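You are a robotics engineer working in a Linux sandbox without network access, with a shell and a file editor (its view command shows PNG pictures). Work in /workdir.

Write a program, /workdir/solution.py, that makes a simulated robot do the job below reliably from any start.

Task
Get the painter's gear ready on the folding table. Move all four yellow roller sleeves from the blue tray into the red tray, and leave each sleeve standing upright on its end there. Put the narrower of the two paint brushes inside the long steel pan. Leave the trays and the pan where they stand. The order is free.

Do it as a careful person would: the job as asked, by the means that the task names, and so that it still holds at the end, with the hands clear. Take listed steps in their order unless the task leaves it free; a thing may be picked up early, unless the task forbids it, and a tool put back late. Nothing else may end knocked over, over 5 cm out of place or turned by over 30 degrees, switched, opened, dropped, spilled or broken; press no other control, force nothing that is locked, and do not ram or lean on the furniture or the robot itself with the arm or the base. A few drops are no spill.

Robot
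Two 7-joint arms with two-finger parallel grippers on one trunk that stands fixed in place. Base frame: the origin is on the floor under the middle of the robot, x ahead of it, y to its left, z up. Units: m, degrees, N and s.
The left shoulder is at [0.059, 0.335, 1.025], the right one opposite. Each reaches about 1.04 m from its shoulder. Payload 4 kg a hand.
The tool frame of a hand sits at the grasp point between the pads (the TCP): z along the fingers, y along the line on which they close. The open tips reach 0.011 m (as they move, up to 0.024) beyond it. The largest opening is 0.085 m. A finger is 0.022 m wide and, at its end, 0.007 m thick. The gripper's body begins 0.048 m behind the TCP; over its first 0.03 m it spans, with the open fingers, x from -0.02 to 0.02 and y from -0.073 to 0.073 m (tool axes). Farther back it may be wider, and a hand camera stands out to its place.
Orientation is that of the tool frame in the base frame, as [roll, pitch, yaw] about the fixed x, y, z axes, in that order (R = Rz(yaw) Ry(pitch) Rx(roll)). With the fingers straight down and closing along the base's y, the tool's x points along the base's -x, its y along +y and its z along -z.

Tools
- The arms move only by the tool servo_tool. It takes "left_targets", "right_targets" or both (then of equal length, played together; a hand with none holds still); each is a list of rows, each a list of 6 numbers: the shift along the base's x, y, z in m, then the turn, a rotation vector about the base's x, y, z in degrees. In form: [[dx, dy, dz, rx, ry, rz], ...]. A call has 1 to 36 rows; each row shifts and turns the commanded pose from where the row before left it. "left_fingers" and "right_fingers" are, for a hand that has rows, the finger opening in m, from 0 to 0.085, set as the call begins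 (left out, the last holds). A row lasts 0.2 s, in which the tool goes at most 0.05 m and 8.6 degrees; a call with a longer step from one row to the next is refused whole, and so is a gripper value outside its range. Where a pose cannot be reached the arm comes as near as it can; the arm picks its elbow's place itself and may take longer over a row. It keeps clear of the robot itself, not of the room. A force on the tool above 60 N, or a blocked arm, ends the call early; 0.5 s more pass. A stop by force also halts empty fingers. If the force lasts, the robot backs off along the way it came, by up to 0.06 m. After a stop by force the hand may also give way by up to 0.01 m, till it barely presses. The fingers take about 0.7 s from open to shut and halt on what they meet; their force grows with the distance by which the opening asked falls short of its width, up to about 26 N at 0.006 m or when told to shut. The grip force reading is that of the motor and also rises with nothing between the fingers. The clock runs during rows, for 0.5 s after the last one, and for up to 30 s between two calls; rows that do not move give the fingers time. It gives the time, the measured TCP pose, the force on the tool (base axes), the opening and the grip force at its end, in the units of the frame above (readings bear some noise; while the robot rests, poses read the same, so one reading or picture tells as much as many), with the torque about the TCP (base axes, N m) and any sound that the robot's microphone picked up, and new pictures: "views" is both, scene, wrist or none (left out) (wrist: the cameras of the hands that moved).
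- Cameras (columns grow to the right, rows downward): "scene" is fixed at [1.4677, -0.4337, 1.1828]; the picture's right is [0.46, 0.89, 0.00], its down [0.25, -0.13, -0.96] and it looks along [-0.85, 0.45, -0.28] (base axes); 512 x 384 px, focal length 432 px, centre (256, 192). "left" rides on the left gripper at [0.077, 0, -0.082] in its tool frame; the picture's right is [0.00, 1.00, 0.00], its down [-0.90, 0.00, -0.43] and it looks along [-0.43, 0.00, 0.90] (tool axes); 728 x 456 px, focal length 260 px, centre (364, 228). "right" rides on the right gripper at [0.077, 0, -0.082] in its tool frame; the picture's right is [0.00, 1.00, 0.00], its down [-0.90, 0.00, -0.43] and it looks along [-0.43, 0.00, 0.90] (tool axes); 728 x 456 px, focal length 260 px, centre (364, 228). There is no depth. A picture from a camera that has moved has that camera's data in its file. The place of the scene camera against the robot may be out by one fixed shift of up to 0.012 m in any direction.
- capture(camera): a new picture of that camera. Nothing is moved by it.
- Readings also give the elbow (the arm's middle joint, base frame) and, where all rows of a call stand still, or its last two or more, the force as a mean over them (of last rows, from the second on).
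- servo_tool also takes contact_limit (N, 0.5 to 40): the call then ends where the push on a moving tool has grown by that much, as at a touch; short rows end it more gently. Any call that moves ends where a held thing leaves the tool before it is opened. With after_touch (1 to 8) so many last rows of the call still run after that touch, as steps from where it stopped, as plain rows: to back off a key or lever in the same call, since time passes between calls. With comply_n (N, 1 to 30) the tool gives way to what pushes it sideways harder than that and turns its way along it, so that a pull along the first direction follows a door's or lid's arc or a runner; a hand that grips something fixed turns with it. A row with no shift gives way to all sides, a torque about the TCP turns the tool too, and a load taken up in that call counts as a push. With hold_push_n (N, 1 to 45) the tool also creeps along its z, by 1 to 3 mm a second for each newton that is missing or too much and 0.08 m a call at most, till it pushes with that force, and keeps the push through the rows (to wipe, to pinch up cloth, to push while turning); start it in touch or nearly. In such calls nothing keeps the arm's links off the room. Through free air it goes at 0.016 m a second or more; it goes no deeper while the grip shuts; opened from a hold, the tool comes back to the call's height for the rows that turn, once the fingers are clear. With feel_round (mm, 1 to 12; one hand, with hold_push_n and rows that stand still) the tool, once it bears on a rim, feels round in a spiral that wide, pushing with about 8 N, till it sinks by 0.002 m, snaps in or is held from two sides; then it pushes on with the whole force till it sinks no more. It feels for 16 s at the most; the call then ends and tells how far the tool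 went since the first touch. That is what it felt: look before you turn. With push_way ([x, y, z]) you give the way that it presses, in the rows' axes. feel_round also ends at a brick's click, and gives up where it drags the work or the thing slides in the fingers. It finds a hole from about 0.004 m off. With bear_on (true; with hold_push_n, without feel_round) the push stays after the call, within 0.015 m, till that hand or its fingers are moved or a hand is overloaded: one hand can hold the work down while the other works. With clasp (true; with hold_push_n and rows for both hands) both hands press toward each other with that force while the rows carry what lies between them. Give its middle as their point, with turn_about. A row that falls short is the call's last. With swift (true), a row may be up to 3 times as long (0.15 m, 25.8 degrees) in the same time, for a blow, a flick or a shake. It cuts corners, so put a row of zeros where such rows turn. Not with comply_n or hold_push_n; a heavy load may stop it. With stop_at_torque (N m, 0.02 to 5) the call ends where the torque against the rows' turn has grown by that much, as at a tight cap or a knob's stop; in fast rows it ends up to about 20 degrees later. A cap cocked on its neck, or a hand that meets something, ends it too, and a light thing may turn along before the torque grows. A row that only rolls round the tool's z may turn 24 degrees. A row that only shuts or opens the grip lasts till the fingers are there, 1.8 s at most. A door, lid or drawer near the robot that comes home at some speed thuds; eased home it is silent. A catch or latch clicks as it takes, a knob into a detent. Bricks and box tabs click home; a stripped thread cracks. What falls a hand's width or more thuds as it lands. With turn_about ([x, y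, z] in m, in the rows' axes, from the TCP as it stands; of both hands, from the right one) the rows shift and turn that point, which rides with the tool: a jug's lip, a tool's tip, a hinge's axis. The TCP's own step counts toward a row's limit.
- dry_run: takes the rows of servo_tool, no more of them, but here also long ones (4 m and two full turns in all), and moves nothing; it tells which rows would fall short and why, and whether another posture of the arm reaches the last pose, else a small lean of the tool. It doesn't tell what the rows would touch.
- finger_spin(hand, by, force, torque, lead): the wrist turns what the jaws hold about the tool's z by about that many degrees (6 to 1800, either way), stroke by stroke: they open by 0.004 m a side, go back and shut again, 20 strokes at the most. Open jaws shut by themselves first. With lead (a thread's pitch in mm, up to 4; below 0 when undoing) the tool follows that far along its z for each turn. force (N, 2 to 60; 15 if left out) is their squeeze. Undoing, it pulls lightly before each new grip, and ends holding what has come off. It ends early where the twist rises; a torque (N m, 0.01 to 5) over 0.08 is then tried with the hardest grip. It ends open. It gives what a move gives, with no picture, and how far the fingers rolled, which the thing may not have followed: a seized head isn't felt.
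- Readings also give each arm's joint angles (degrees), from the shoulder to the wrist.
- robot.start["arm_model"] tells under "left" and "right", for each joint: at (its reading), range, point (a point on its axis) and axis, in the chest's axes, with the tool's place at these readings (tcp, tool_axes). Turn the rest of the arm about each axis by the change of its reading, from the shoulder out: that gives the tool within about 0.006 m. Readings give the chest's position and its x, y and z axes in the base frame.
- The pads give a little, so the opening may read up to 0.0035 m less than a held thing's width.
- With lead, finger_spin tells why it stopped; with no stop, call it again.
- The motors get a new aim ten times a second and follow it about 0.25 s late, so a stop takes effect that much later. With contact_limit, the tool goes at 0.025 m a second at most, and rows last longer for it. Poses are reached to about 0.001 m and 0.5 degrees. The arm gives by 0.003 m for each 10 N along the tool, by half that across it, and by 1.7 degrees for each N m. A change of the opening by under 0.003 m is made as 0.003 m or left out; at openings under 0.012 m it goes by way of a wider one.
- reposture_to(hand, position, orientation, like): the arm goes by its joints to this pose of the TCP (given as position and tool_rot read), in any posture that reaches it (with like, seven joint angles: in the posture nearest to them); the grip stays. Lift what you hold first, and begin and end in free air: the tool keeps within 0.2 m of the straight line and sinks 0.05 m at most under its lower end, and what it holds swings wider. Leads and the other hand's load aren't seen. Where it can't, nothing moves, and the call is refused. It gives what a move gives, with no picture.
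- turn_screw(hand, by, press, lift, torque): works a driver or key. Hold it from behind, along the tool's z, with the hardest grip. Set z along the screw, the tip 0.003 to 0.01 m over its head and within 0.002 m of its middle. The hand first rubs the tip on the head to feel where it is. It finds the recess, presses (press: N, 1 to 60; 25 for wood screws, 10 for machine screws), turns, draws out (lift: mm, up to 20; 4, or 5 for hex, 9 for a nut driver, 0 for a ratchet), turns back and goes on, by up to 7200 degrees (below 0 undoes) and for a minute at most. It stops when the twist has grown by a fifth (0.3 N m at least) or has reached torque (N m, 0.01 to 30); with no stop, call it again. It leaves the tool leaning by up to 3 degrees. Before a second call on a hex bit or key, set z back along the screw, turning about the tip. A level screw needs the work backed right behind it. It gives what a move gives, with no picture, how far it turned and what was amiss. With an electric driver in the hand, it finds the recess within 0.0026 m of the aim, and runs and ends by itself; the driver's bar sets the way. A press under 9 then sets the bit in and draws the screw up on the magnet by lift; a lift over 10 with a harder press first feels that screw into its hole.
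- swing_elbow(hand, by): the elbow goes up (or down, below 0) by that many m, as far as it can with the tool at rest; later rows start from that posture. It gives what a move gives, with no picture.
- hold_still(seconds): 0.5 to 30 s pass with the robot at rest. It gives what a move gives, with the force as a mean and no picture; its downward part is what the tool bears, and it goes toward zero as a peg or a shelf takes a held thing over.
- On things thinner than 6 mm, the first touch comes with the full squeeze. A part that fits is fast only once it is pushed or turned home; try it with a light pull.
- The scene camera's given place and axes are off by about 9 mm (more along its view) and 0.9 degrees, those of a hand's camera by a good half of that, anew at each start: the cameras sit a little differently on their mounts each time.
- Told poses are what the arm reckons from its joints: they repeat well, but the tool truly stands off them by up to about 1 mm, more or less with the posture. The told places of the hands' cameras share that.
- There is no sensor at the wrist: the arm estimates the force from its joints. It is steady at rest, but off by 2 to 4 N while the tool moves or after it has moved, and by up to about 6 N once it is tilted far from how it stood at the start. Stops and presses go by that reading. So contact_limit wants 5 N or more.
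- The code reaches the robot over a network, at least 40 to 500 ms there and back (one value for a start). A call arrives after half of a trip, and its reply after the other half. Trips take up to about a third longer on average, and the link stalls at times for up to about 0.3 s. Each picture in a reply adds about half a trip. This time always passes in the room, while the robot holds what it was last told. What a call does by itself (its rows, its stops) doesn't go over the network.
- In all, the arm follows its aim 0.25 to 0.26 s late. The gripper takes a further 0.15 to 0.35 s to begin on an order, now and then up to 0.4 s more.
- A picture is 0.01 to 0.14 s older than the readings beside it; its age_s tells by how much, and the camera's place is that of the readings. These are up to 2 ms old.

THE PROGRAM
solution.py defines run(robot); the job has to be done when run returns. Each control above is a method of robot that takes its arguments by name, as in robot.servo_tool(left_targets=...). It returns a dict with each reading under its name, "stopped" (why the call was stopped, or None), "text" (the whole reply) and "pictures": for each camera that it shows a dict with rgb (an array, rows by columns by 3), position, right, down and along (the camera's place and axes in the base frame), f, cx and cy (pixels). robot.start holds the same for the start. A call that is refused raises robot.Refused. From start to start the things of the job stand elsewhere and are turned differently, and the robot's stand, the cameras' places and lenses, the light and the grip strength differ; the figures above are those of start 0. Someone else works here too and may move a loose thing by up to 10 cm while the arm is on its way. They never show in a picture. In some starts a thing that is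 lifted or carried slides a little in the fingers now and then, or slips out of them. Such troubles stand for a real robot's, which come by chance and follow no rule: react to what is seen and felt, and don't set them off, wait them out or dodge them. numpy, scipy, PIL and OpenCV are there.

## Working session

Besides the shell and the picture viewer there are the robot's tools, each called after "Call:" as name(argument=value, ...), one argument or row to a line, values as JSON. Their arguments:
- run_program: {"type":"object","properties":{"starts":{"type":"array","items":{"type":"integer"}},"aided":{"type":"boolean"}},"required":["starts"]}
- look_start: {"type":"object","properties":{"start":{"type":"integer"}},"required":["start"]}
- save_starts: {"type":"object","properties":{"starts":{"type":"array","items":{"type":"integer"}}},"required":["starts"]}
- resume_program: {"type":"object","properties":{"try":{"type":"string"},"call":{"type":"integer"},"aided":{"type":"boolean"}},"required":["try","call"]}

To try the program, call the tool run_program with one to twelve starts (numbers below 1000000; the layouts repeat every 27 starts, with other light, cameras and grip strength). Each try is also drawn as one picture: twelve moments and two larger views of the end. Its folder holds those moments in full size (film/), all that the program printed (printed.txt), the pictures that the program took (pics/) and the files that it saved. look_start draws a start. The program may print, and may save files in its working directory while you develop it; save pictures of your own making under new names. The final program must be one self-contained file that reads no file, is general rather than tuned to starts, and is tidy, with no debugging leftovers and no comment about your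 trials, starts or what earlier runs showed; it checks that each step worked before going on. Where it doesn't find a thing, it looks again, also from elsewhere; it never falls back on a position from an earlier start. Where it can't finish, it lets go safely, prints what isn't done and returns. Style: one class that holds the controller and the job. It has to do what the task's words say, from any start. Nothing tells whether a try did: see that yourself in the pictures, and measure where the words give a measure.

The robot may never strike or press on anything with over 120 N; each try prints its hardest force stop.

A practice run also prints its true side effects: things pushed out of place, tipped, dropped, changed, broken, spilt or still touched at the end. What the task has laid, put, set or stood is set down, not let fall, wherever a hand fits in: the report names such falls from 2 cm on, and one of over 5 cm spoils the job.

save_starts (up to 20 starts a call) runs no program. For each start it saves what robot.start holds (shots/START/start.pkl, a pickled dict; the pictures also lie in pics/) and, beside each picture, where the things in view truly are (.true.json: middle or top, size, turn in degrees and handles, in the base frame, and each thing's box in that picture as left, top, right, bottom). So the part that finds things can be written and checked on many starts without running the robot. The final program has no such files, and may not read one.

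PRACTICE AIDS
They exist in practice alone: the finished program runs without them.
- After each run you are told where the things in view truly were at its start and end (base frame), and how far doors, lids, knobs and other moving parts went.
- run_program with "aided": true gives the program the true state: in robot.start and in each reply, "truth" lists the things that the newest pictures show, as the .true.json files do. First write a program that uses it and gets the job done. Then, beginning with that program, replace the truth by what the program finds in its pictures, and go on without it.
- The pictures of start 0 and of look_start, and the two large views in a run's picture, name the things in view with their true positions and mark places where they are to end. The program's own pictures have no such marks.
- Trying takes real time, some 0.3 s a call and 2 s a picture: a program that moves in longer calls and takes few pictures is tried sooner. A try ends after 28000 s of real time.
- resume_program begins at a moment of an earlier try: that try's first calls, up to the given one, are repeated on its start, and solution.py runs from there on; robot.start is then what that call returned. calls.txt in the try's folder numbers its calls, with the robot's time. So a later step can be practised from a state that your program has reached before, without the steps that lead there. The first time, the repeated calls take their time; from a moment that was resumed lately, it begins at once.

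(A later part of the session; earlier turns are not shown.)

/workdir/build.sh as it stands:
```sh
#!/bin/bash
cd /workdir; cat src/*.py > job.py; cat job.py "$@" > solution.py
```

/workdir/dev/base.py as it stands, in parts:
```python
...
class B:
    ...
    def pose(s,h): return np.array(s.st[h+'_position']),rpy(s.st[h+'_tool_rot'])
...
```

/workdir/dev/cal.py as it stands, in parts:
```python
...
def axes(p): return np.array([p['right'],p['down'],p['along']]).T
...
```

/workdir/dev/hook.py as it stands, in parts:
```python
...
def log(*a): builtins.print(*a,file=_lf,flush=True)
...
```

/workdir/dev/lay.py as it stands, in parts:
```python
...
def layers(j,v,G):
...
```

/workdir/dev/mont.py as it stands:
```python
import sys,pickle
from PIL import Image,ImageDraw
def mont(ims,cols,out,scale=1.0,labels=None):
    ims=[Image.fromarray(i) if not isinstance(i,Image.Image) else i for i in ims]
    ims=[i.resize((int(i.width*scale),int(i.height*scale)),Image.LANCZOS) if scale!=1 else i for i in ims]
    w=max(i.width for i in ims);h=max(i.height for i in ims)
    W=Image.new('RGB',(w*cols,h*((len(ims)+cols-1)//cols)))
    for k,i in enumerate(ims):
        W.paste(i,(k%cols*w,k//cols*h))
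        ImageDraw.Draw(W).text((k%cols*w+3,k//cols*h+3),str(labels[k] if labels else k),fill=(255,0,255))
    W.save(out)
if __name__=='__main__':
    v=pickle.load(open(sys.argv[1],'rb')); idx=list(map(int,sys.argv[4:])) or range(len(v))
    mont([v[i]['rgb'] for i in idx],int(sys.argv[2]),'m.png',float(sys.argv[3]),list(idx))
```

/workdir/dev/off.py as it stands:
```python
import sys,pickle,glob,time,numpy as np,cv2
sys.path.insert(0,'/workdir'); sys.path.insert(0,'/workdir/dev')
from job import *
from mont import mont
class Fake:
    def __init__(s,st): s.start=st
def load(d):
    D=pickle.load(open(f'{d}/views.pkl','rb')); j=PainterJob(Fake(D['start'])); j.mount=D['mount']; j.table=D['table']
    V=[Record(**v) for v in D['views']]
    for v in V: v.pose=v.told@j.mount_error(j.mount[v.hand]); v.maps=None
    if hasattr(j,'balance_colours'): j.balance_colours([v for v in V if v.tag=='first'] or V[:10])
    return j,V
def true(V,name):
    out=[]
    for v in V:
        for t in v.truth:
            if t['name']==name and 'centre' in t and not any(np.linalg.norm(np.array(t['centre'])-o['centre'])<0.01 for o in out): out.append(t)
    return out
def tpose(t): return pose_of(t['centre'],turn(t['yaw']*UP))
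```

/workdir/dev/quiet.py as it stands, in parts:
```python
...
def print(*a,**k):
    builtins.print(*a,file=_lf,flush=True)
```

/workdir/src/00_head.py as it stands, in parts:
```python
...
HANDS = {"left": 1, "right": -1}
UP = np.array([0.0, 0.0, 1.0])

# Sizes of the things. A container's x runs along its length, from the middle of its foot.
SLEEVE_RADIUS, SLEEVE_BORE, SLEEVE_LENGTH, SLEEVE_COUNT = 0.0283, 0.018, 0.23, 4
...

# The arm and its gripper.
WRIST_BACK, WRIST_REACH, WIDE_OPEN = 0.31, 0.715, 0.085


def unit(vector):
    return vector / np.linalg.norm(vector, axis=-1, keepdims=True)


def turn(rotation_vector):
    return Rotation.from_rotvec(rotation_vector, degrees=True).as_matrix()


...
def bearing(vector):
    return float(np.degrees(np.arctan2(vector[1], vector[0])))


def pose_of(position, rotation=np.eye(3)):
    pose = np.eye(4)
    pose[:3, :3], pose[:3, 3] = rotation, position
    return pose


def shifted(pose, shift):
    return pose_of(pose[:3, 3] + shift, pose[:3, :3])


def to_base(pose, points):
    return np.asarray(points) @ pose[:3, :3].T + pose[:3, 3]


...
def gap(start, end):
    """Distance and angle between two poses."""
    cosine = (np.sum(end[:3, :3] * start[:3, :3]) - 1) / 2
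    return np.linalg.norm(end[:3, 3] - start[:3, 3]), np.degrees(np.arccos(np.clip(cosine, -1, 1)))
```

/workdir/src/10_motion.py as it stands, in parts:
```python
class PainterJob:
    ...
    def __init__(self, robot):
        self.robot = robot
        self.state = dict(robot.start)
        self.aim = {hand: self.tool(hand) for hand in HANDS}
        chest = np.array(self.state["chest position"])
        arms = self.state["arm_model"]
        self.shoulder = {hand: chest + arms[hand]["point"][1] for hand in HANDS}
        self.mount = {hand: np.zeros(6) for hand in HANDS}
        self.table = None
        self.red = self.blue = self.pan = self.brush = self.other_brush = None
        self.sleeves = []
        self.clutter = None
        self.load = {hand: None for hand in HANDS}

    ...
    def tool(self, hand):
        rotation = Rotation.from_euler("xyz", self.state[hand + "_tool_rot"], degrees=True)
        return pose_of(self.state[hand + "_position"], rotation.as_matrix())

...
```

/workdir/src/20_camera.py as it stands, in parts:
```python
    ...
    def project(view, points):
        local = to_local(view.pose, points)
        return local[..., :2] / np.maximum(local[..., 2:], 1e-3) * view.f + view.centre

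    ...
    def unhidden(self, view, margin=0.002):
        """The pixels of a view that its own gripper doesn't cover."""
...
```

View /workdir/m.png

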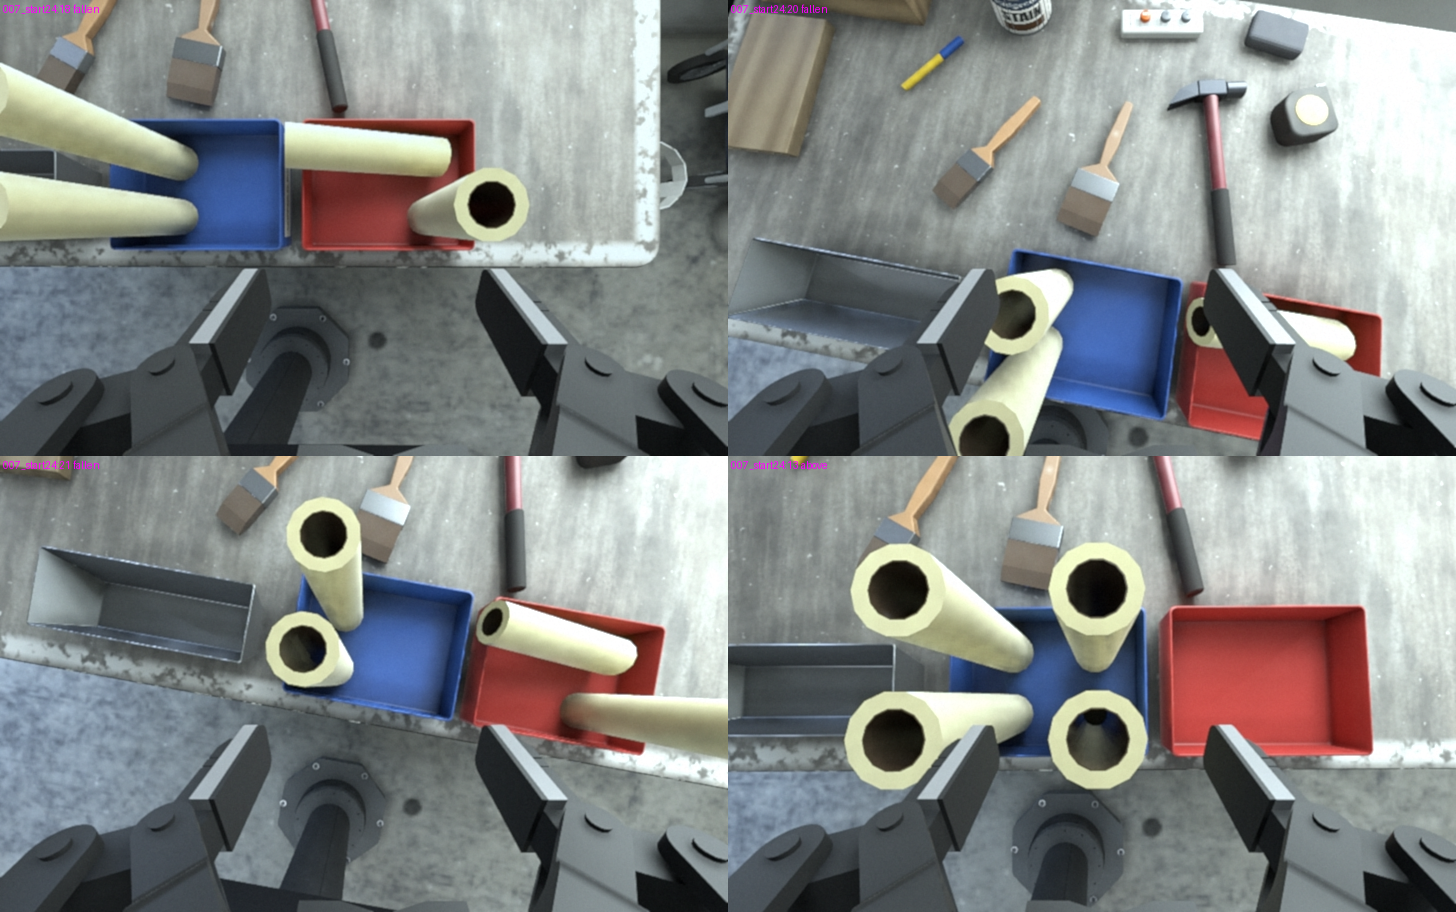

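```bash
cd /workdir; python3 - <<'E'
s=open('src/00_head.py').read()
a=s.index('# Sizes of the things.'); b=s.index('# The arm and its gripper.')
s=s[:a]+'''# Sizes of the things; a pair is half a length and half a width.
SLEEVE_RADIUS, SLEEVE_BORE, SLEEVE_LENGTH, SLEEVE_COUNT = 0.0283, 0.018, 0.23, 4
TRAY = Record(rim=(0.125, 0.095), foot=(0.125, 0.095), height=0.06, wall=0.005)
PAN = Record(rim=(0.15, 0.055), foot=(0.135, 0.04), height=0.08, wall=0.002)
FLOOR = 0.004
SLOTS = ((-0.064, -0.045), (-0.064, 0.045), (0.064, -0.045), (0.064, 0.045))
# A brush's x runs from its middle toward the bristles; the handle is given as (x, half width).
BRUSH_END, BRUSH_THICKNESS, FERRULE = 0.12, 0.015, (0.026, 0.06)
HANDLE = ((-0.119, 0.007), (-0.041, 0.0118), (0.006, 0.0068))

'''+s[b:]
s=s.replace('''WRIST_BACK, WRIST_REACH, WIDE_OPEN = 0.31, 0.715, 0.085
''','''WRIST_BACK, WRIST_REACH, WIDE_OPEN = 0.31, 0.715, 0.085

# The cell of a plan, and how far a fit may shift (m) and turn (degrees) a thing about its own axes.
CELL = 0.003
LEVEL, FREE = np.array([0.02, 0.02, 0, 0, 0, 10]), np.array([0.02, 0.02, 0.02, 4, 10, 10])
''')
open('src/00_head.py','w').write(s)
E
cat > src/05_shapes.py <<'E'
def box(half_length, half_width, middle=0.0):
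    return np.array([(-1, -1), (1, -1), (1, 1), (-1, 1)]) * (half_length, half_width) + (middle, 0)


def circle(radius):
    angles = np.radians(np.arange(0, 360, 30))
    return radius * np.c_[np.cos(angles), np.sin(angles)]


def mirrored(side):
    return np.r_[side, np.array(side)[::-1] * (1, -1)]


def solid(*slices):
    return np.vstack([np.c_[outline, np.full(len(outline), z)] for outline, z in slices])


def container_shape(layer, size):
    """A shape has a pattern that marks it in a plan of one layer, and convex parts to fit.

    A container's origin is the middle of its rim, with x along its length.
    """
    bands = ((0.012, -1), (0.003, 1), (-0.003, -1), (-0.012, 0)) if layer == "steel" else ((0.015, -1), (0, 1))
    return Record(layer=layer, outline=layer, yaws=range(0, 180, 3), give=LEVEL, size=size,
                  pattern=[(box(*np.add(size.rim, grown)), value) for grown, value in bands],
                  parts=[solid((box(*size.rim), 0), (box(*size.foot), -size.height))])


def brush_shape(width):
    bristles = box((BRUSH_END - FERRULE[1]) / 2, width / 2, (BRUSH_END + FERRULE[1]) / 2)
    wood = [mirrored(HANDLE), mirrored([HANDLE[-1], (FERRULE[0], width / 2)]), bristles]
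    margin = mirrored([(-BRUSH_END - 0.012, 0.025), (0, 0.025), (BRUSH_END + 0.012, width / 2 + 0.025)])
    return Record(layer="wood", outline="wood", yaws=range(0, 360, 4), give=FREE, width=width,
                  pattern=[(margin, -1), *((part, 1) for part in wood)],
                  parts=[solid((part, -BRUSH_THICKNESS / 3), (part, BRUSH_THICKNESS / 2)) for part in wood])


SLEEVE_TOP = Record(layer="yellow", outline="dark", yaws=[0], give=LEVEL * (1, 1, 0, 0, 0, 0),
                    pattern=[(circle(SLEEVE_RADIUS), 1), (circle(SLEEVE_BORE), -1)],
                    parts=[solid((circle(SLEEVE_BORE), 0))])
FALLEN_SLEEVE = Record(layer="yellow", outline="yellow", yaws=range(0, 180, 5), give=FREE * (1, 1, 1, 0, 2, 1),
                       pattern=[(box(SLEEVE_LENGTH / 2 + 0.015, SLEEVE_RADIUS + 0.015), -1),
                                (box(SLEEVE_LENGTH / 2, SLEEVE_RADIUS), 1)],
                       parts=[solid(*((circle(SLEEVE_RADIUS), end * SLEEVE_LENGTH / 2) for end in (-1, 1)))[:, ::-1]])


E
python3 - <<'E'
s=open('/workdir/src/10_motion.py').read()
s=s.replace('''        self.table = None
''','''        self.gains = {hand: np.ones(3) for hand in HANDS}
        self.table = None
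''')
open('/workdir/src/10_motion.py','w').write(s)
s=open('/workdir/src/20_camera.py').read()
s=s.replace("maps=None","layers=None")
open('/workdir/src/20_camera.py','w').write(s)
s=open('/workdir/dev/off.py').read()
s=s.replace("v.maps=None","v.layers=None")
open('/workdir/dev/off.py','w').write(s)
E
cat > src/30_seeing.py <<'E'
    # ---------------------------------------------------------------- finding things

    def balance_colours(self, views):
        """Take each camera's colour cast from the grey of the room."""
        for hand in HANDS:
            pixels = np.vstack([view.rgb[::4, ::4][self.unhidden(view)[::4, ::4] > 0]
                                for view in views if view.hand == hand]).astype(float)
            low, high = pixels.min(1), pixels.max(1)
            grey = pixels[(low > 50) & (high < 240) & (high < 1.6 * low)]
            if len(grey) > 1000:
                self.gains[hand] = np.median(grey / grey.mean(1, keepdims=True), 0)

    def layer(self, view, name):
        """How much each pixel looks like one kind of thing, and how far it could show that thing."""
        if view.layers is None:
            raw = cv2.GaussianBlur(np.float32(view.rgb), (0, 0), 1.0)
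            colours = raw / np.float32(self.gains[view.hand])
            light = colours.mean(2) + 20
            r, g, b = cv2.split(colours / light[..., None])
            tint = cv2.dilate(np.ptp([r, g, b], axis=0), np.ones((5, 5)))
            burnt = np.clip((raw.min(2) - 225) / 25, 0, 1)
            view.layers = {kind: np.float32(np.clip(values, 0, 1)) for kind, values in dict(
                red=(r - g) / 0.3 - 0.8,
                blue=(b - r) / 0.3 - 0.8,
                yellow=np.clip((g - b - 1.5 * abs(r - g)) / 0.09, 0, 1) + 0.7 * burnt,
                wood=np.clip(np.minimum(r - g, 1.5 * (g - b)) / 0.09 - 0.2, 0, 1) * np.minimum(2 - (r - g) / 0.25, 1),
                steel=np.minimum(np.hypot(*np.gradient(np.log(light))) / 0.06, 1) * np.minimum(2 - tint / 0.12, 1),
                dark=1.3 - light / 200,
                seen=self.unhidden(view)).items()}
        seen = view.layers["seen"]
        if name in ("red", "blue", "steel"):
            seen = seen * (cv2.dilate(view.layers["yellow"], np.ones((3, 3))) < 0.8)
        return view.layers[name], seen

    def sample(self, view, name, pixels):
        pixels = np.float32(np.clip(pixels, -9, 9999))
        return [cv2.remap(image, pixels, None, cv2.INTER_LINEAR) for image in self.layer(view, name)]

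    def plan(self, views, name, pose, radius):
        """A layer as it lies in the xy plane of a pose, averaged over the views that show each cell."""
        steps = CELL * np.arange(-int(radius / CELL), int(radius / CELL) + 1)
        points = to_base(pose, np.dstack(np.broadcast_arrays(steps, steps[:, None], 0.0)))
        values, seen = np.array([self.sample(view, name, self.project(view, points)) for view in views]).swapaxes(0, 1)
        return np.sum(values * seen, 0) / np.maximum(seen.sum(0), 0.5), points

    @staticmethod
    def stencil(shape, yaw):
        """A filter that gives the mean of a plan inside a shape's pattern less the mean beside it."""
        radius = int(max(np.linalg.norm(outline, axis=1).max() for outline, _ in shape.pattern) / CELL) + 1
        fine = np.zeros((6 * radius + 3,) * 2, np.float32)
        for outline, value in shape.pattern:
            corners = 3 * (outline @ turn(yaw * UP)[:2, :2].T / CELL + radius) + 1
            cv2.fillPoly(fine, [np.int32(np.round(corners))], value)
        fine /= np.where(fine > 0, np.sum(fine > 0), np.sum(fine < 0))
        return 9 * cv2.resize(fine, (2 * radius + 1,) * 2, interpolation=cv2.INTER_AREA)

    def search(self, views, shape, heights, middle, radius, count):
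        """The level poses round `middle` where a shape's pattern shows best: (score, pose)."""
        stencils, found = [self.stencil(shape, yaw) for yaw in shape.yaws], []
        for height in heights:
            plan, points = self.plan(views, shape.layer, pose_of((*middle[:2], self.table + height)), radius)
            scores = np.array([cv2.filter2D(plan, -1, stencil, borderType=cv2.BORDER_CONSTANT) for stencil in stencils])
            best = scores.max(0)
            for row, column in np.argwhere((best == cv2.dilate(best, np.ones((13, 13)))) & (best > 0.15)):
                yaw = shape.yaws[np.argmax(scores[:, row, column])]
                found.append((best[row, column], pose_of(points[row, column], turn(yaw * UP))))
        return sorted(found, key=lambda entry: -entry[0])[:count]

    def edges(self, view, shape, pose, reach):
        """Pair a shape's outline in a view with the strongest edges within reach of it.

        Gives the visible points in the shape's frame, their outward normals in the picture,
        the edges' pixels, and which of the points have an edge at all.
        """
        points, normals = [], []
        for corners in shape.parts:
            pixels = self.project(view, to_base(pose, corners))
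            hull = cv2.convexHull(np.float32(pixels), returnPoints=False).ravel()
            for a, b in zip(hull, np.roll(hull, -1)):
                count = int(np.linalg.norm(corners[b] - corners[a]) / 0.005) + 1
                points += list(corners[a] + (np.arange(count)[:, None] + 0.5) / count * (corners[b] - corners[a]))
                normals += [unit(pixels[b] - pixels[a])[::-1] * (1, -1)] * count
        points, normals = np.reshape(points, (-1, 3)), np.reshape(normals, (-1, 2))
        span = int(reach * view.f / max(gap(view.pose, pose)[0], 0.1)) + 4
        offsets = np.arange(-span, span + 1)
        pixels = self.project(view, to_base(pose, points))
        values, seen = self.sample(view, shape.outline, pixels[:, None] + offsets[:, None] * normals[:, None])
        drops = (values[:, :-4] - values[:, 4:] + values[:, 1:-3] - values[:, 3:-1]) / 2
        drops *= np.minimum(seen[:, :-4], seen[:, 4:]) > 0.99
        best = np.argmax(drops * (1 - 0.6 * (offsets[2:-2] / span) ** 2), 1)
        weights = np.maximum(drops, 0) ** 2 * (abs(np.arange(drops.shape[1]) - best[:, None]) <= 2)
        targets = pixels + normals * (weights @ offsets[2:-2] / (weights.sum(1) + 1e-9))[:, None]
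        visible = seen[:, span - 3:span + 4].min(1) > 0.99
        return points[visible], normals[visible], targets[visible], drops.max(1)[visible] > 0.2

    def fit(self, views, shape, pose):
        """Bring a shape's outline onto the edges in the views; the thing found, with the share that fits."""
        give = shape.give if len(views) > 1 else np.minimum(shape.give, LEVEL)

        def placed(values):
            return pose @ pose_of((values * give)[:3], turn((values * give)[3:]))

        def misses(values):
            moved = placed(values)
            return np.concatenate([np.sum((self.project(view, to_base(moved, points)) - targets) * normals, 1)[sharp]
                                   for view, (points, normals, targets, sharp) in zip(views, pairs)])

        values = np.zeros(6)
        for reach, tolerance in ((0.02, 6), (0.012, 3), (0.006, 2), (0.003, 1), (0.002, 1)):
            pairs = [self.edges(view, shape, placed(values), reach) for view in views]
            values = least_squares(lambda v: np.r_[misses(v), v], values, loss="cauchy", f_scale=tolerance,
                                   max_nfev=12).x
        visible = sum(len(points) for points, *_ in pairs)
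        return Record(shape=shape, pose=placed(values), share=np.sum(abs(misses(values)) < 2.5) / (visible + 5))

E
./build.sh; cat > dev/t2.py <<'E'
from off import *
M=np.array([0.8,0,0])
for d in sorted(glob.glob('runs/007*')):
    j,V=load(d); F=V[:10]; print(d)
    for name,shape,hs,n in (('brass tee bin',container_shape('red',TRAY),[0.06],2),('copper elbow bin',container_shape('blue',TRAY),[0.06],2),('mud pan',container_shape('steel',PAN),[0.08],3),('roller sleeve',SLEEVE_TOP,[0.234],6),('sash brush',brush_shape(0.06),[0.008],4)):
        t=time.time(); C=j.search(F,shape,hs,M,0.75,n); t1=time.time()-t; T=true(F,name); out=[]
        for sc,p in C:
            f=j.fit(F,shape,p); tt=min(T,key=lambda t:np.linalg.norm(np.array(t['centre'])[:2]-p[:2,3])); c=np.array(tt['centre'])
            out.append(f"{sc:.2f}/{f.share:.2f} {np.round((f.pose[:3,3]-c)[:(3 if 'brush' in name else 2)]*1000).astype(int).tolist()} y{bearing(f.pose[:,0]):.0f}")
        print(f'  {name[:6]} {t1:.1f}s {time.time()-t-t1:.1f}s',' | '.join(out))
E
python3 dev/t2.py
```

```text
runs/007_start12
  brass  1.0s 0.1s 0.87/0.96 [2, 0] y90
  copper 0.5s 0.2s 0.27/0.43 [3, 46] y90 | 0.26/0.64 [1, 1] y91
  mud pa 0.5s 0.3s 0.35/0.84 [0, -1] y89 | 0.24/0.61 [0, -76] y89 | 0.24/0.18 [839, -841] y91
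  roller 0.1s 0.3s 0.67/0.86 [1, -2] y0 | 0.65/0.93 [1, -2] y0 | 0.61/0.92 [1, -1] y0 | 0.59/0.94 [1, -1] y0 | 0.38/0.22 [-13, 42] y0 | 0.36/0.31 [-44, 0] y0
  sash b 1.3s 0.4s 0.50/0.67 [0, -5, 0] y152 | 0.47/0.75 [8, -198, 1] y167 | 0.31/0.23 [159, 190, -2] y13 | 0.30/0.24 [239, 120, 3] y87
runs/007_start14
  brass  0.8s 0.1s 0.88/0.92 [0, 2] y90
  copper 0.5s 0.2s 0.23/0.44 [1, 32] y90 | 0.20/0.13 [-30, 61] y1
  mud pa 0.6s 0.3s 0.31/0.71 [2, -4] y90 | 0.24/0.55 [2, 28] y90 | 0.18/0.28 [114, -5] y89
  roller 0.1s 0.2s 0.79/0.90 [1, 0] y0 | 0.73/0.95 [1, 0] y0 | 0.72/0.91 [1, 1] y0 | 0.55/0.76 [2, 0] y0 | 0.29/0.07 [-52, 72] y0 | 0.26/0.17 [-45, -2] y0
  sash b 1.3s 0.4s 0.57/0.75 [2, 2, -2] y148 | 0.51/0.73 [8, -195, -3] y167 | 0.34/0.29 [-24, 111, -38] y-130 | 0.34/0.29 [-155, 93, -14] y-29
runs/007_start17
  brass  0.8s 0.1s 0.90/0.93 [-3, 2] y90
  copper 0.5s 0.2s 0.23/0.41 [-1, 34] y90 | 0.20/0.36 [29, -22] y180
  mud pa 0.5s 0.3s 0.26/0.72 [-1, 0] y90 | 0.22/0.58 [-1, 35] y90 | 0.19/0.29 [112, 23] y89
  roller 0.1s 0.2s 0.83/0.92 [-2, 1] y0 | 0.80/0.91 [-1, 2] y0 | 0.76/0.94 [-1, 3] y0 | 0.50/0.24 [29, 36] y0 | 0.38/0.12 [34, -22] y0 | 0.35/0.53 [540, -316] y0
  sash b 1.3s 0.4s 0.56/0.73 [1, 4, -2] y148 | 0.46/0.75 [7, -194, -3] y167 | 0.33/0.29 [-29, 118, -42] y-125 | 0.33/0.28 [-155, 96, -16] y-29
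runs/007_start18
  brass  0.8s 0.1s 0.86/0.88 [2, 1] y90
  copper 0.5s 0.2s 0.21/0.47 [3, 30] y90 | 0.21/0.13 [-29, 100] y-178
  mud pa 0.6s 0.3s 0.31/0.77 [2, -2] y90 | 0.24/0.67 [2, -21] y91 | 0.22/0.29 [116, 1] y91
  roller 0.1s 0.2s 0.82/0.91 [3, -1] y0 | 0.81/0.91 [2, 0] y0 | 0.77/0.94 [2, -1] y0 | 0.54/0.17 [24, -41] y0 | 0.40/0.00 [628, -479] y0 | 0.37/0.27 [41, 16] y0
  sash b 1.4s 0.4s 0.59/0.76 [5, 1, -2] y148 | 0.53/0.79 [11, -196, -2] y166 | 0.37/0.14 [335, 473, 3] y-179 | 0.36/0.27 [-122, -24, 16] y56
runs/007_start19
  brass  0.8s 0.1s 0.92/0.91 [-1, 0] y90
  copper 0.5s 0.2s 0.22/0.39 [-1, 28] y90 | 0.18/0.36 [30, -25] y-179
  mud pa 0.5s 0.3s 0.25/0.75 [-2, -4] y90 | 0.21/0.62 [-3, 29] y91 | 0.20/0.27 [100, -6] y89
  roller 0.1s 0.3s 0.87/0.91 [-2, -4] y0 | 0.84/0.91 [-2, -3] y0 | 0.74/0.86 [-2, -2] y0 | 0.49/0.26 [28, 29] y0 | 0.38/0.17 [43, -19] y0 | 0.34/0.13 [13, 37] y0
  sash b 1.4s 0.5s 0.59/0.77 [0, -1, -2] y149 | 0.49/0.75 [7, -197, -2] y167 | 0.35/0.29 [-155, 94, 4] y-31 | 0.35/0.27 [-32, 124, -18] y-121
runs/007_start24
  brass  0.8s 0.1s 0.89/0.94 [0, 1] y90
  copper 0.5s 0.2s 0.23/0.41 [0, 31] y90 | 0.20/0.36 [31, -21] y-180
  mud pa 0.6s 0.3s 0.28/0.73 [1, 0] y90 | 0.22/0.62 [0, 33] y91 | 0.20/0.30 [103, 28] y90
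  roller 0.1s 0.3s 0.73/0.88 [0, 0] y0 | 0.72/0.94 [0, 1] y0 | 0.66/0.91 [0, 1] y0 | 0.51/0.31 [30, 35] y0 | 0.36/0.22 [16, 43] y0 | 0.35/0.19 [51, -22] y0
  sash b 1.3s 0.5s 0.56/0.72 [3, 3, -4] y148 | 0.52/0.77 [8, -195, -3] y167 | 0.33/0.33 [-78, 38, -3] y-17 | 0.32/0.27 [-25, 111, -43] y-130
runs/007_start5
  brass  0.8s 0.1s 0.88/0.85 [-1, 0] y90
  copper 0.5s 0.2s 0.22/0.44 [-1, 28] y90 | 0.21/0.44 [-1, 28] y90
  mud pa 0.5s 0.3s 0.31/0.78 [-1, -3] y90 | 0.21/0.30 [113, 0] y90 | 0.20/0.56 [-1, -62] y91
  roller 0.1s 0.3s 0.85/0.91 [-2, -1] y0 | 0.81/0.91 [-2, -1] y0 | 0.79/0.94 [-2, -3] y0 | 0.49/0.17 [25, -38] y0 | 0.36/0.25 [32, 28] y0 | 0.30/0.05 [6, -46] y0
  sash b 1.4s 0.4s 0.58/0.77 [2, 0, -1] y148 | 0.51/0.79 [8, -197, -2] y166 | 0.37/0.15 [333, 471, 5] y-179 | 0.35/0.27 [-126, -24, 17] y55
runs/007_start9
  brass  0.8s 0.1s 0.90/0.94 [1, 1] y90
  copper 0.5s 0.2s 0.29/0.43 [2, 34] y90 | 0.29/0.20 [-30, 67] y1
  mud pa 0.5s 0.3s 0.26/0.78 [2, 4] y90 | 0.21/0.67 [2, 25] y90 | 0.18/0.55 [2, -70] y90
  roller 0.1s 0.3s 0.78/0.86 [1, 0] y0 | 0.75/0.93 [1, 1] y0 | 0.74/0.95 [1, 1] y0 | 0.73/0.91 [1, 0] y0 | 0.44/0.31 [-44, 7] y0 | 0.37/0.11 [22, 170] y0
  sash b 1.3s 0.5s 0.54/0.70 [1, 0, -3] y152 | 0.50/0.79 [10, -195, -2] y167 | 0.33/0.26 [-26, 124, -21] y-123 | 0.33/0.25 [-158, 88, 11] y-30
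```

```bash
cd /workdir; python3 - <<'E'
s=open('src/30_seeing.py').read()
s=s.replace('''        """A layer as it lies in the xy plane of a pose, averaged over the views that show each cell."""''','''        """A layer as it lies in the xy plane of a pose; the views from straight above count most."""''')
s=s.replace('''        values, seen = np.array([self.sample(view, name, self.project(view, points)) for view in views]).swapaxes(0, 1)
        return np.sum(values * seen, 0) / np.maximum(seen.sum(0), 0.5), points
''','''        total, weights = 0, 1e-3
        for view in views:
            values, seen = self.sample(view, name, self.project(view, points))
            weight = seen * unit(view.pose[:3, 3] - points)[..., 2] ** 6
            total, weights = total + weight * values, weights + weight
        return np.float32(total / weights), points
''')
s=s.replace('''        give = shape.give if len(views) > 1 else np.minimum(shape.give, LEVEL)
''','''        views = sorted(views, key=lambda view: -unit(view.pose[:3, 3] - pose[:3, 3])[2])[:4]
        give = shape.give if len(views) > 1 else np.minimum(shape.give, LEVEL)
''')
open('src/30_seeing.py','w').write(s)
E
./build.sh; sed -i 's/F=V\[:10\]/F=V[:13]/' dev/t2.py; python3 dev/t2.py
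```

```text
runs/007_start12
  brass  1.3s 0.0s 0.88/0.98 [2, 0] y90
  copper 0.8s 0.1s 0.32/0.92 [1, 1] y90 | 0.29/0.46 [-31, 27] y-180
  mud pa 0.8s 0.2s 0.36/0.88 [1, -2] y90 | 0.28/0.77 [1, 22] y90 | 0.28/0.78 [1, -33] y90
  roller 0.2s 0.2s 0.79/0.91 [1, -1] y0 | 0.70/0.89 [1, -2] y0 | 0.58/0.93 [1, -2] y0 | 0.54/0.91 [1, -1] y0 | 0.40/0.25 [41, -22] y0 | 0.34/0.30 [41, 23] y0
  sash b 1.8s 0.3s 0.66/0.84 [2, -2, 1] y148 | 0.55/0.73 [8, -197, 2] y167 | 0.39/0.34 [-151, 90, -21] y-32 | 0.39/0.30 [-27, 113, -37] y-125
runs/007_start14
  brass  1.3s 0.0s 0.89/0.97 [0, 2] y90
  copper 0.7s 0.1s 0.37/0.73 [1, -1] y90 | 0.35/0.30 [2, 63] y89
  mud pa 0.7s 0.1s 0.28/0.73 [2, -4] y90 | 0.23/0.51 [2, 33] y90 | 0.21/0.54 [2, -27] y90
  roller 0.2s 0.2s 0.78/0.91 [1, 0] y0 | 0.77/0.94 [1, -1] y0 | 0.69/0.90 [1, 0] y0 | 0.66/0.91 [1, 0] y0 | 0.41/0.29 [46, 9] y0 | 0.33/0.25 [46, 6] y0
  sash b 1.7s 0.2s 0.67/0.86 [2, 0, -1] y148 | 0.65/0.78 [7, -199, 5] y170 | 0.41/0.37 [-119, -23, 25] y59 | 0.41/0.33 [-32, 103, -61] y-127
runs/007_start17
  brass  1.2s 0.0s 0.90/0.98 [-3, 2] y90
  copper 0.8s 0.1s 0.36/0.77 [-2, 5] y90 | 0.35/0.31 [-1, 64] y90
  mud pa 0.8s 0.2s 0.26/0.80 [0, 0] y91 | 0.21/0.62 [-1, 37] y91 | 0.17/0.33 [111, 2] y89
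  roller 0.2s 0.2s 0.80/0.89 [-1, 2] y0 | 0.79/0.85 [-1, 2] y0 | 0.59/0.90 [-2, 1] y0 | 0.52/0.91 [-2, 1] y0 | 0.44/0.41 [44, 13] y0 | 0.31/0.31 [-16, -42] y0
  sash b 1.8s 0.2s 0.68/0.86 [0, 3, -3] y148 | 0.64/0.81 [6, -197, 1] y169 | 0.39/0.35 [-153, 97, -19] y-32 | 0.39/0.32 [-35, 104, -63] y-128
runs/007_start18
  brass  1.2s 0.0s 0.83/0.93 [2, 0] y90
  copper 0.7s 0.1s 0.36/0.82 [2, -1] y90 | 0.33/0.33 [33, -30] y180
  mud pa 0.7s 0.2s 0.31/0.81 [2, -1] y90 | 0.23/0.67 [2, -21] y91 | 0.21/0.32 [116, 3] y90
  roller 0.2s 0.2s 0.83/0.94 [3, 0] y0 | 0.83/0.94 [2, 0] y0 | 0.81/0.91 [2, 0] y0 | 0.81/0.90 [2, 0] y0 | 0.45/0.17 [47, -27] y0 | 0.30/0.26 [44, -19] y0
  sash b 1.8s 0.3s 0.69/0.85 [3, 0, 2] y149 | 0.68/0.83 [9, -195, 3] y167 | 0.41/0.33 [-121, -16, 42] y54 | 0.40/0.37 [-150, 96, -9] y-33
runs/007_start19
  brass  1.1s 0.0s 0.91/0.95 [-1, 0] y90
  copper 0.7s 0.1s 0.32/0.33 [-2, 40] y90 | 0.32/0.74 [-1, 3] y90
  mud pa 0.7s 0.2s 0.27/0.80 [-2, -4] y91 | 0.21/0.61 [-2, 32] y91 | 0.20/0.63 [-1, -40] y91
  roller 0.2s 0.2s 0.82/0.93 [-2, -1] y0 | 0.81/0.91 [-2, -1] y0 | 0.73/0.77 [-2, 0] y0 | 0.70/0.91 [-3, 0] y0 | 0.42/0.29 [43, 6] y0 | 0.30/0.30 [-16, -44] y0
  sash b 1.6s 0.2s 0.69/0.86 [-2, -1, 2] y148 | 0.65/0.83 [5, -200, 4] y169 | 0.41/0.34 [-157, 86, -22] y-29 | 0.41/0.33 [-55, 107, 53] y-112
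runs/007_start24
  brass  1.1s 0.0s 0.89/0.97 [0, 1] y90
  copper 0.7s 0.1s 0.35/0.45 [30, -21] y-180 | 0.35/0.38 [-31, -21] y180
  mud pa 0.7s 0.2s 0.30/0.75 [1, 1] y90 | 0.21/0.64 [1, -38] y91 | 0.19/0.32 [112, 1] y89
  roller 0.2s 0.2s 0.70/0.91 [0, 1] y0 | 0.62/0.91 [0, 1] y0 | 0.41/0.32 [45, 12] y0 | 0.40/0.93 [0, 1] y0 | 0.39/0.89 [0, 1] y0 | 0.34/0.23 [41, 20] y0
  sash b 1.6s 0.2s 0.68/0.84 [1, 3, -1] y148 | 0.65/0.82 [8, -197, 1] y169 | 0.39/0.32 [-33, 107, -61] y-126 | 0.39/0.29 [-154, 90, -23] y-30
runs/007_start5
  brass  1.1s 0.0s 0.85/0.91 [-1, -1] y90
  copper 0.7s 0.1s 0.35/0.83 [-2, -2] y90 | 0.32/0.37 [-33, -31] y-0
  mud pa 0.7s 0.2s 0.32/0.80 [-1, -1] y90 | 0.20/0.34 [112, 8] y90 | 0.20/0.33 [102, -36] y89
  roller 0.2s 0.2s 0.87/0.94 [-2, -2] y0 | 0.85/0.87 [-2, -2] y0 | 0.85/0.91 [-1, -1] y0 | 0.84/0.93 [-1, -2] y0 | 0.46/0.26 [37, -19] y0 | 0.32/0.21 [40, -19] y0
  sash b 1.6s 0.2s 0.69/0.85 [-1, -1, 3] y149 | 0.68/0.86 [5, -198, 6] y168 | 0.41/0.33 [-124, -18, 41] y55 | 0.40/0.38 [-154, 94, -12] y-32
runs/007_start9
  brass  1.1s 0.0s 0.90/0.96 [1, 1] y90
  copper 0.7s 0.1s 0.27/0.89 [2, 0] y90 | 0.25/0.15 [-30, 77] y1
  mud pa 0.7s 0.2s 0.27/0.76 [2, 2] y90 | 0.20/0.60 [3, 31] y91 | 0.19/0.65 [2, -24] y89
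  roller 0.2s 0.2s 0.80/0.90 [2, 1] y0 | 0.80/0.91 [1, 1] y0 | 0.78/0.91 [1, 1] y0 | 0.77/0.95 [1, 1] y0 | 0.48/0.29 [-43, 9] y0 | 0.35/0.21 [44, 28] y0
  sash b 1.6s 0.2s 0.68/0.84 [3, 2, -1] y149 | 0.62/0.78 [8, -193, -3] y166 | 0.41/0.34 [-150, 96, -21] y-32 | 0.41/0.34 [-26, 113, -46] y-127
```

```bash
cd /workdir; cat > dev/t3.py <<'E'
from off import *
ims=[]
for d in ('24','19'):
    j,V=load('runs/007_start'+d); F=V[:13]; c=np.array(true(F,'copper elbow bin')[0]['centre'])
    for name,h in (('blue',0.06),('yellow',0.234),('steel',0.08),('wood',0.008)):
        p,_=j.plan(F,name,pose_of((c[0]+0.1,c[1]+0.1,j.table+h)),0.45); ims.append(np.uint8(np.dstack([p.T[::-1,::-1]]*3)*255))
mont(ims,4,'m.png',1.25)
E
python3 dev/t3.py
```

```text
(no output)
```

View /workdir/m.png

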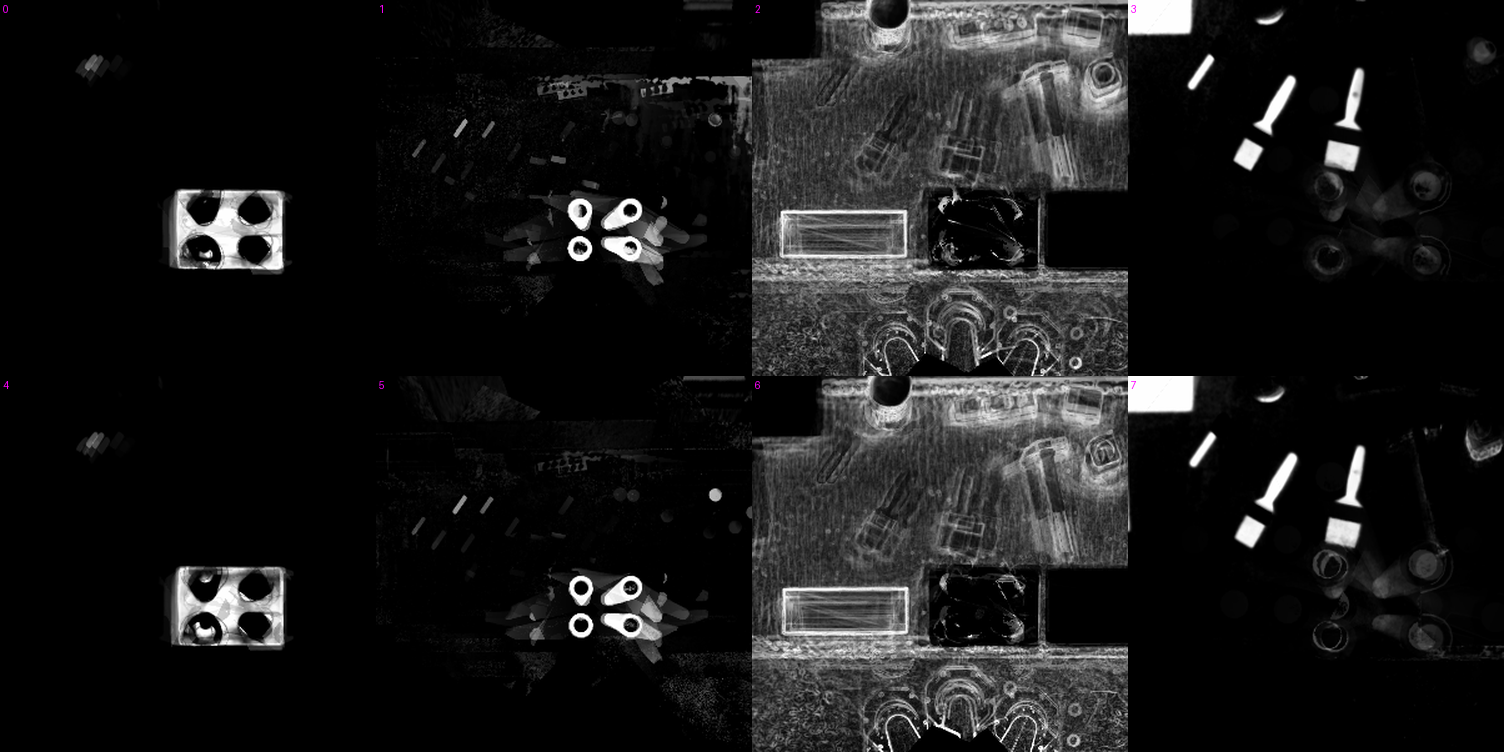

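```bash
cd /workdir; python3 - <<'E'
s=open('src/05_shapes.py').read()
s=s.replace('''    bands = ((0.012, -1), (0.003, 1), (-0.003, -1), (-0.012, 0)) if layer == "steel" else ((0.015, -1), (0, 1))
''','''    rim_only = layer == "steel"
    bands = ((0.012, -1), (0.003, 1), (-0.003, -1), (-0.012, 0)) if rim_only else ((0.015, -1), (0, 1), (-0.012, 0))
''')
open('src/05_shapes.py','w').write(s)
s=open('src/30_seeing.py').read()
s=s.replace("yellow=np.clip((g - b - 1.5 * abs(r - g)) / 0.09, 0, 1) + 0.7 * burnt,","yellow=np.clip((g - b - 1.5 * abs(r - g)) / 0.09, 0, 1) * np.clip(light / 80 - 0.8, 0, 1) + 0.7 * burnt,")
open('src/30_seeing.py','w').write(s)
E
./build.sh; python3 dev/t2.py | grep -v 'sash\|mud' | cut -c1-200
cat >> dev/off.py <<'E'
def overlay(j,v,things,crop=None,scale=1):
    im=cv2.resize(v.rgb,None,fx=scale,fy=scale,interpolation=cv2.INTER_CUBIC)
    for t in things:
        for c in t.shape.parts:
            px=(j.project(v,to_base(t.pose,c))+0.5)*scale-0.5
            cv2.polylines(im,[cv2.convexHull(np.int32(np.clip(px,-5000,5000)*16))],True,(0,255,0),1,cv2.LINE_AA,4)
    if crop is not None:
        u,w=np.int32(j.project(v,crop[0])*scale); r=crop[1]; im=np.pad(im,((r,r),(r,r),(0,0))); u=np.clip(u,0,im.shape[1]-2*r); w=np.clip(w,0,im.shape[0]-2*r); im=im[w:w+2*r,u:u+2*r]
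    return np.ascontiguousarray(im)
E
cat > dev/t4.py <<'E'
from off import *
ims=[]
for d in sorted(glob.glob('runs/007*')):
    j,V=load(d); out=[]
    for i in (13,14):
        T=true(V[:13],'roller sleeve'); t=min(T,key=lambda t:np.linalg.norm(np.array(t['centre'])[:2]-V[i].tool[:2,3])); c=np.array(t['centre'])
        f=j.fit([V[i]],SLEEVE_TOP,pose_of((c[0]+0.004,c[1]-0.004,j.table+0.234))); out.append(f"S{f.share:.2f} {np.round((f.pose[:2,3]-c[:2])*1000,1).tolist()}")
    for i in (22,23,24):
        t=true([V[22]],'sash brush')[0]; c=np.array(t['centre']); p=tpose(t); p[2,3]=j.table+0.0075
        f=j.fit([V[i]],brush_shape(0.051),shifted(p,[0.004,0.004,0])); out.append(f"B{f.share:.2f} {np.round((f.pose[:2,3]-c[:2])*1000,1).tolist()} {bearing(f.pose[:,0])-t['yaw']:.1f}")
        if d[-2:] in('12','19'): ims.append(overlay(j,V[i],[f],(c,250),2 if i==22 else 1.2))
    print(d[-7:],round(j.table,4),' | '.join(out))
mont(ims,3,'m.png',1)
E
python3 dev/t4.py
```

```text
runs/007_start12
  brass  1.2s 0.1s 0.80/0.98 [2, 0] y90 | 0.40/0.40 [-29, -30] y-0
  copper 0.8s 0.2s 0.53/0.89 [1, 1] y90 | 0.27/0.56 [32, -28] y0
  roller 0.3s 0.2s 0.82/0.93 [1, -2] y0 | 0.82/0.89 [1, -2] y0 | 0.82/0.91 [1, -1] y0 | 0.80/0.91 [1, -1] y0 | 0.34/0.25 [41, -22] y0 | 0.32/0.15 [16, -44] y0
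runs/007_start14
  brass  1.3s 0.1s 0.79/0.97 [0, 2] y90 | 0.39/0.43 [-30, -28] y-0
  copper 0.8s 0.1s 0.51/0.69 [1, -1] y90 | 0.27/0.34 [1, -94] y89
  roller 0.3s 0.2s 0.86/0.94 [1, -1] y0 | 0.85/0.91 [1, 0] y0 | 0.83/0.90 [1, 0] y0 | 0.82/0.91 [1, 0] y0 | 0.36/0.42 [-44, 7] y0 | 0.30/0.23 [-44, 7] y0
runs/007_start17
  brass  1.1s 0.1s 0.81/0.98 [-3, 2] y90 | 0.39/0.42 [-33, -27] y-0
  copper 0.7s 0.1s 0.50/0.73 [-2, 5] y90 | 0.29/0.33 [-2, -82] y90
  roller 0.2s 0.2s 0.83/0.89 [-1, 2] y0 | 0.83/0.85 [-1, 2] y0 | 0.82/0.90 [-2, 1] y0 | 0.81/0.91 [-2, 1] y0 | 0.42/0.41 [44, 13] y0 | 0.29/0.31 [-16, -42] y0
runs/007_start18
  brass  1.0s 0.1s 0.77/0.93 [2, 0] y90 | 0.38/0.48 [-28, -29] y-0
  copper 0.7s 0.1s 0.50/0.80 [2, -1] y90 | 0.25/0.34 [2, 83] y90
  roller 0.2s 0.1s 0.86/0.94 [3, 0] y0 | 0.86/0.94 [2, 0] y0 | 0.86/0.90 [2, 0] y0 | 0.85/0.91 [2, 0] y0 | 0.44/0.17 [47, -27] y0 | 0.29/0.26 [44, -19] y0
runs/007_start19
  brass  1.0s 0.1s 0.81/0.95 [-1, 0] y90 | 0.39/0.43 [-32, -29] y0
  copper 0.8s 0.1s 0.44/0.72 [-1, 3] y90 | 0.24/0.42 [30, -25] y0
  roller 0.3s 0.2s 0.86/0.93 [-2, -1] y0 | 0.86/0.91 [-2, -1] y0 | 0.83/0.77 [-2, 0] y0 | 0.81/0.91 [-3, 0] y0 | 0.40/0.33 [43, 7] y0 | 0.28/0.30 [-16, -44] y0
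runs/007_start24
  brass  1.1s 0.1s 0.80/0.97 [0, 1] y90 | 0.39/0.44 [-31, -29] y-0
  copper 0.9s 0.1s 0.52/0.76 [0, 4] y90 | 0.30/0.35 [0, -86] y90
  roller 0.2s 0.2s 0.83/0.91 [0, 1] y0 | 0.82/0.89 [0, 1] y0 | 0.80/0.91 [0, 1] y0 | 0.79/0.93 [0, 1] y0 | 0.40/0.32 [45, 12] y0 | 0.34/0.23 [41, 20] y0
runs/007_start5
  brass  1.1s 0.1s 0.78/0.91 [-1, -1] y90 | 0.39/0.47 [-32, -29] y-0
  copper 0.7s 0.1s 0.48/0.81 [-2, -2] y90 | 0.25/0.39 [-2, 83] y90
  roller 0.2s 0.2s 0.90/0.94 [-2, -2] y0 | 0.88/0.87 [-2, -2] y0 | 0.87/0.93 [-1, -2] y0 | 0.86/0.91 [-1, -1] y0 | 0.44/0.26 [37, -19] y0 | 0.31/0.21 [40, -19] y0
runs/007_start9
  brass  1.1s 0.1s 0.81/0.96 [1, 1] y90 | 0.39/0.40 [-30, -27] y-0
  copper 0.7s 0.1s 0.51/0.89 [2, 0] y90 | 0.24/0.38 [-29, 30] y0
  roller 0.2s 0.2s 0.85/0.90 [2, 1] y0 | 0.85/0.91 [1, 1] y0 | 0.84/0.91 [1, 1] y0 | 0.84/0.95 [1, 1] y0 | 0.44/0.35 [-44, -5] y0 | 0.35/0.21 [44, 28] y0
start12 0.7396 S0.83 [0.8, -0.1] | S0.38 [0.6, 0.4] | B0.77 [1.8, -2.0] 0.7 | B0.57 [1.9, -2.1] 0.4 | B0.49 [2.1, -2.0] 0.2
start14 0.7385 S0.83 [1.7, -0.6] | S0.34 [1.9, -1.3] | B0.60 [0.2, -2.0] -1.1 | B0.53 [2.5, -2.6] -0.6 | B0.50 [3.8, -2.3] 0.6
start17 0.7393 S0.69 [-2.1, 0.7] | S0.34 [-2.5, 0.9] | B0.61 [-0.1, 4.1] 0.9 | B0.54 [-0.0, 0.9] -0.6 | B0.47 [0.6, 0.4] -0.5
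start18 0.7399 S0.83 [2.1, 1.3] | S0.34 [2.1, 1.6] | B0.86 [1.9, -0.5] -1.0 | B0.50 [3.7, 0.0] 0.5 | B0.57 [3.4, -0.2] 0.3
start19 0.7415 S0.83 [-1.3, -0.7] | S0.72 [-1.0, 0.1] | B0.63 [-2.0, 0.0] 1.0 | B0.54 [-0.9, -1.7] 0.4 | B0.51 [-0.5, -2.5] 0.5
start24 0.7388 S0.72 [-1.2, 0.8] | S0.31 [-1.5, 1.8] | B0.71 [1.0, 3.0] 0.9 | B0.56 [1.3, 0.9] -0.5 | B0.60 [1.9, 2.1] 0.3
_start5 0.741 S0.83 [-1.3, -1.1] | S0.62 [-1.1, -0.4] | B0.87 [-2.0, -2.2] -1.1 | B0.54 [-0.7, -1.3] 0.3 | B0.57 [-1.0, -2.2] -0.4
_start9 0.739 S0.83 [1.5, 0.3] | S0.41 [1.3, 1.1] | B0.77 [2.2, 2.2] 0.7 | B0.55 [3.6, 1.0] 0.4 | B0.52 [2.1, 0.2] -0.0
```

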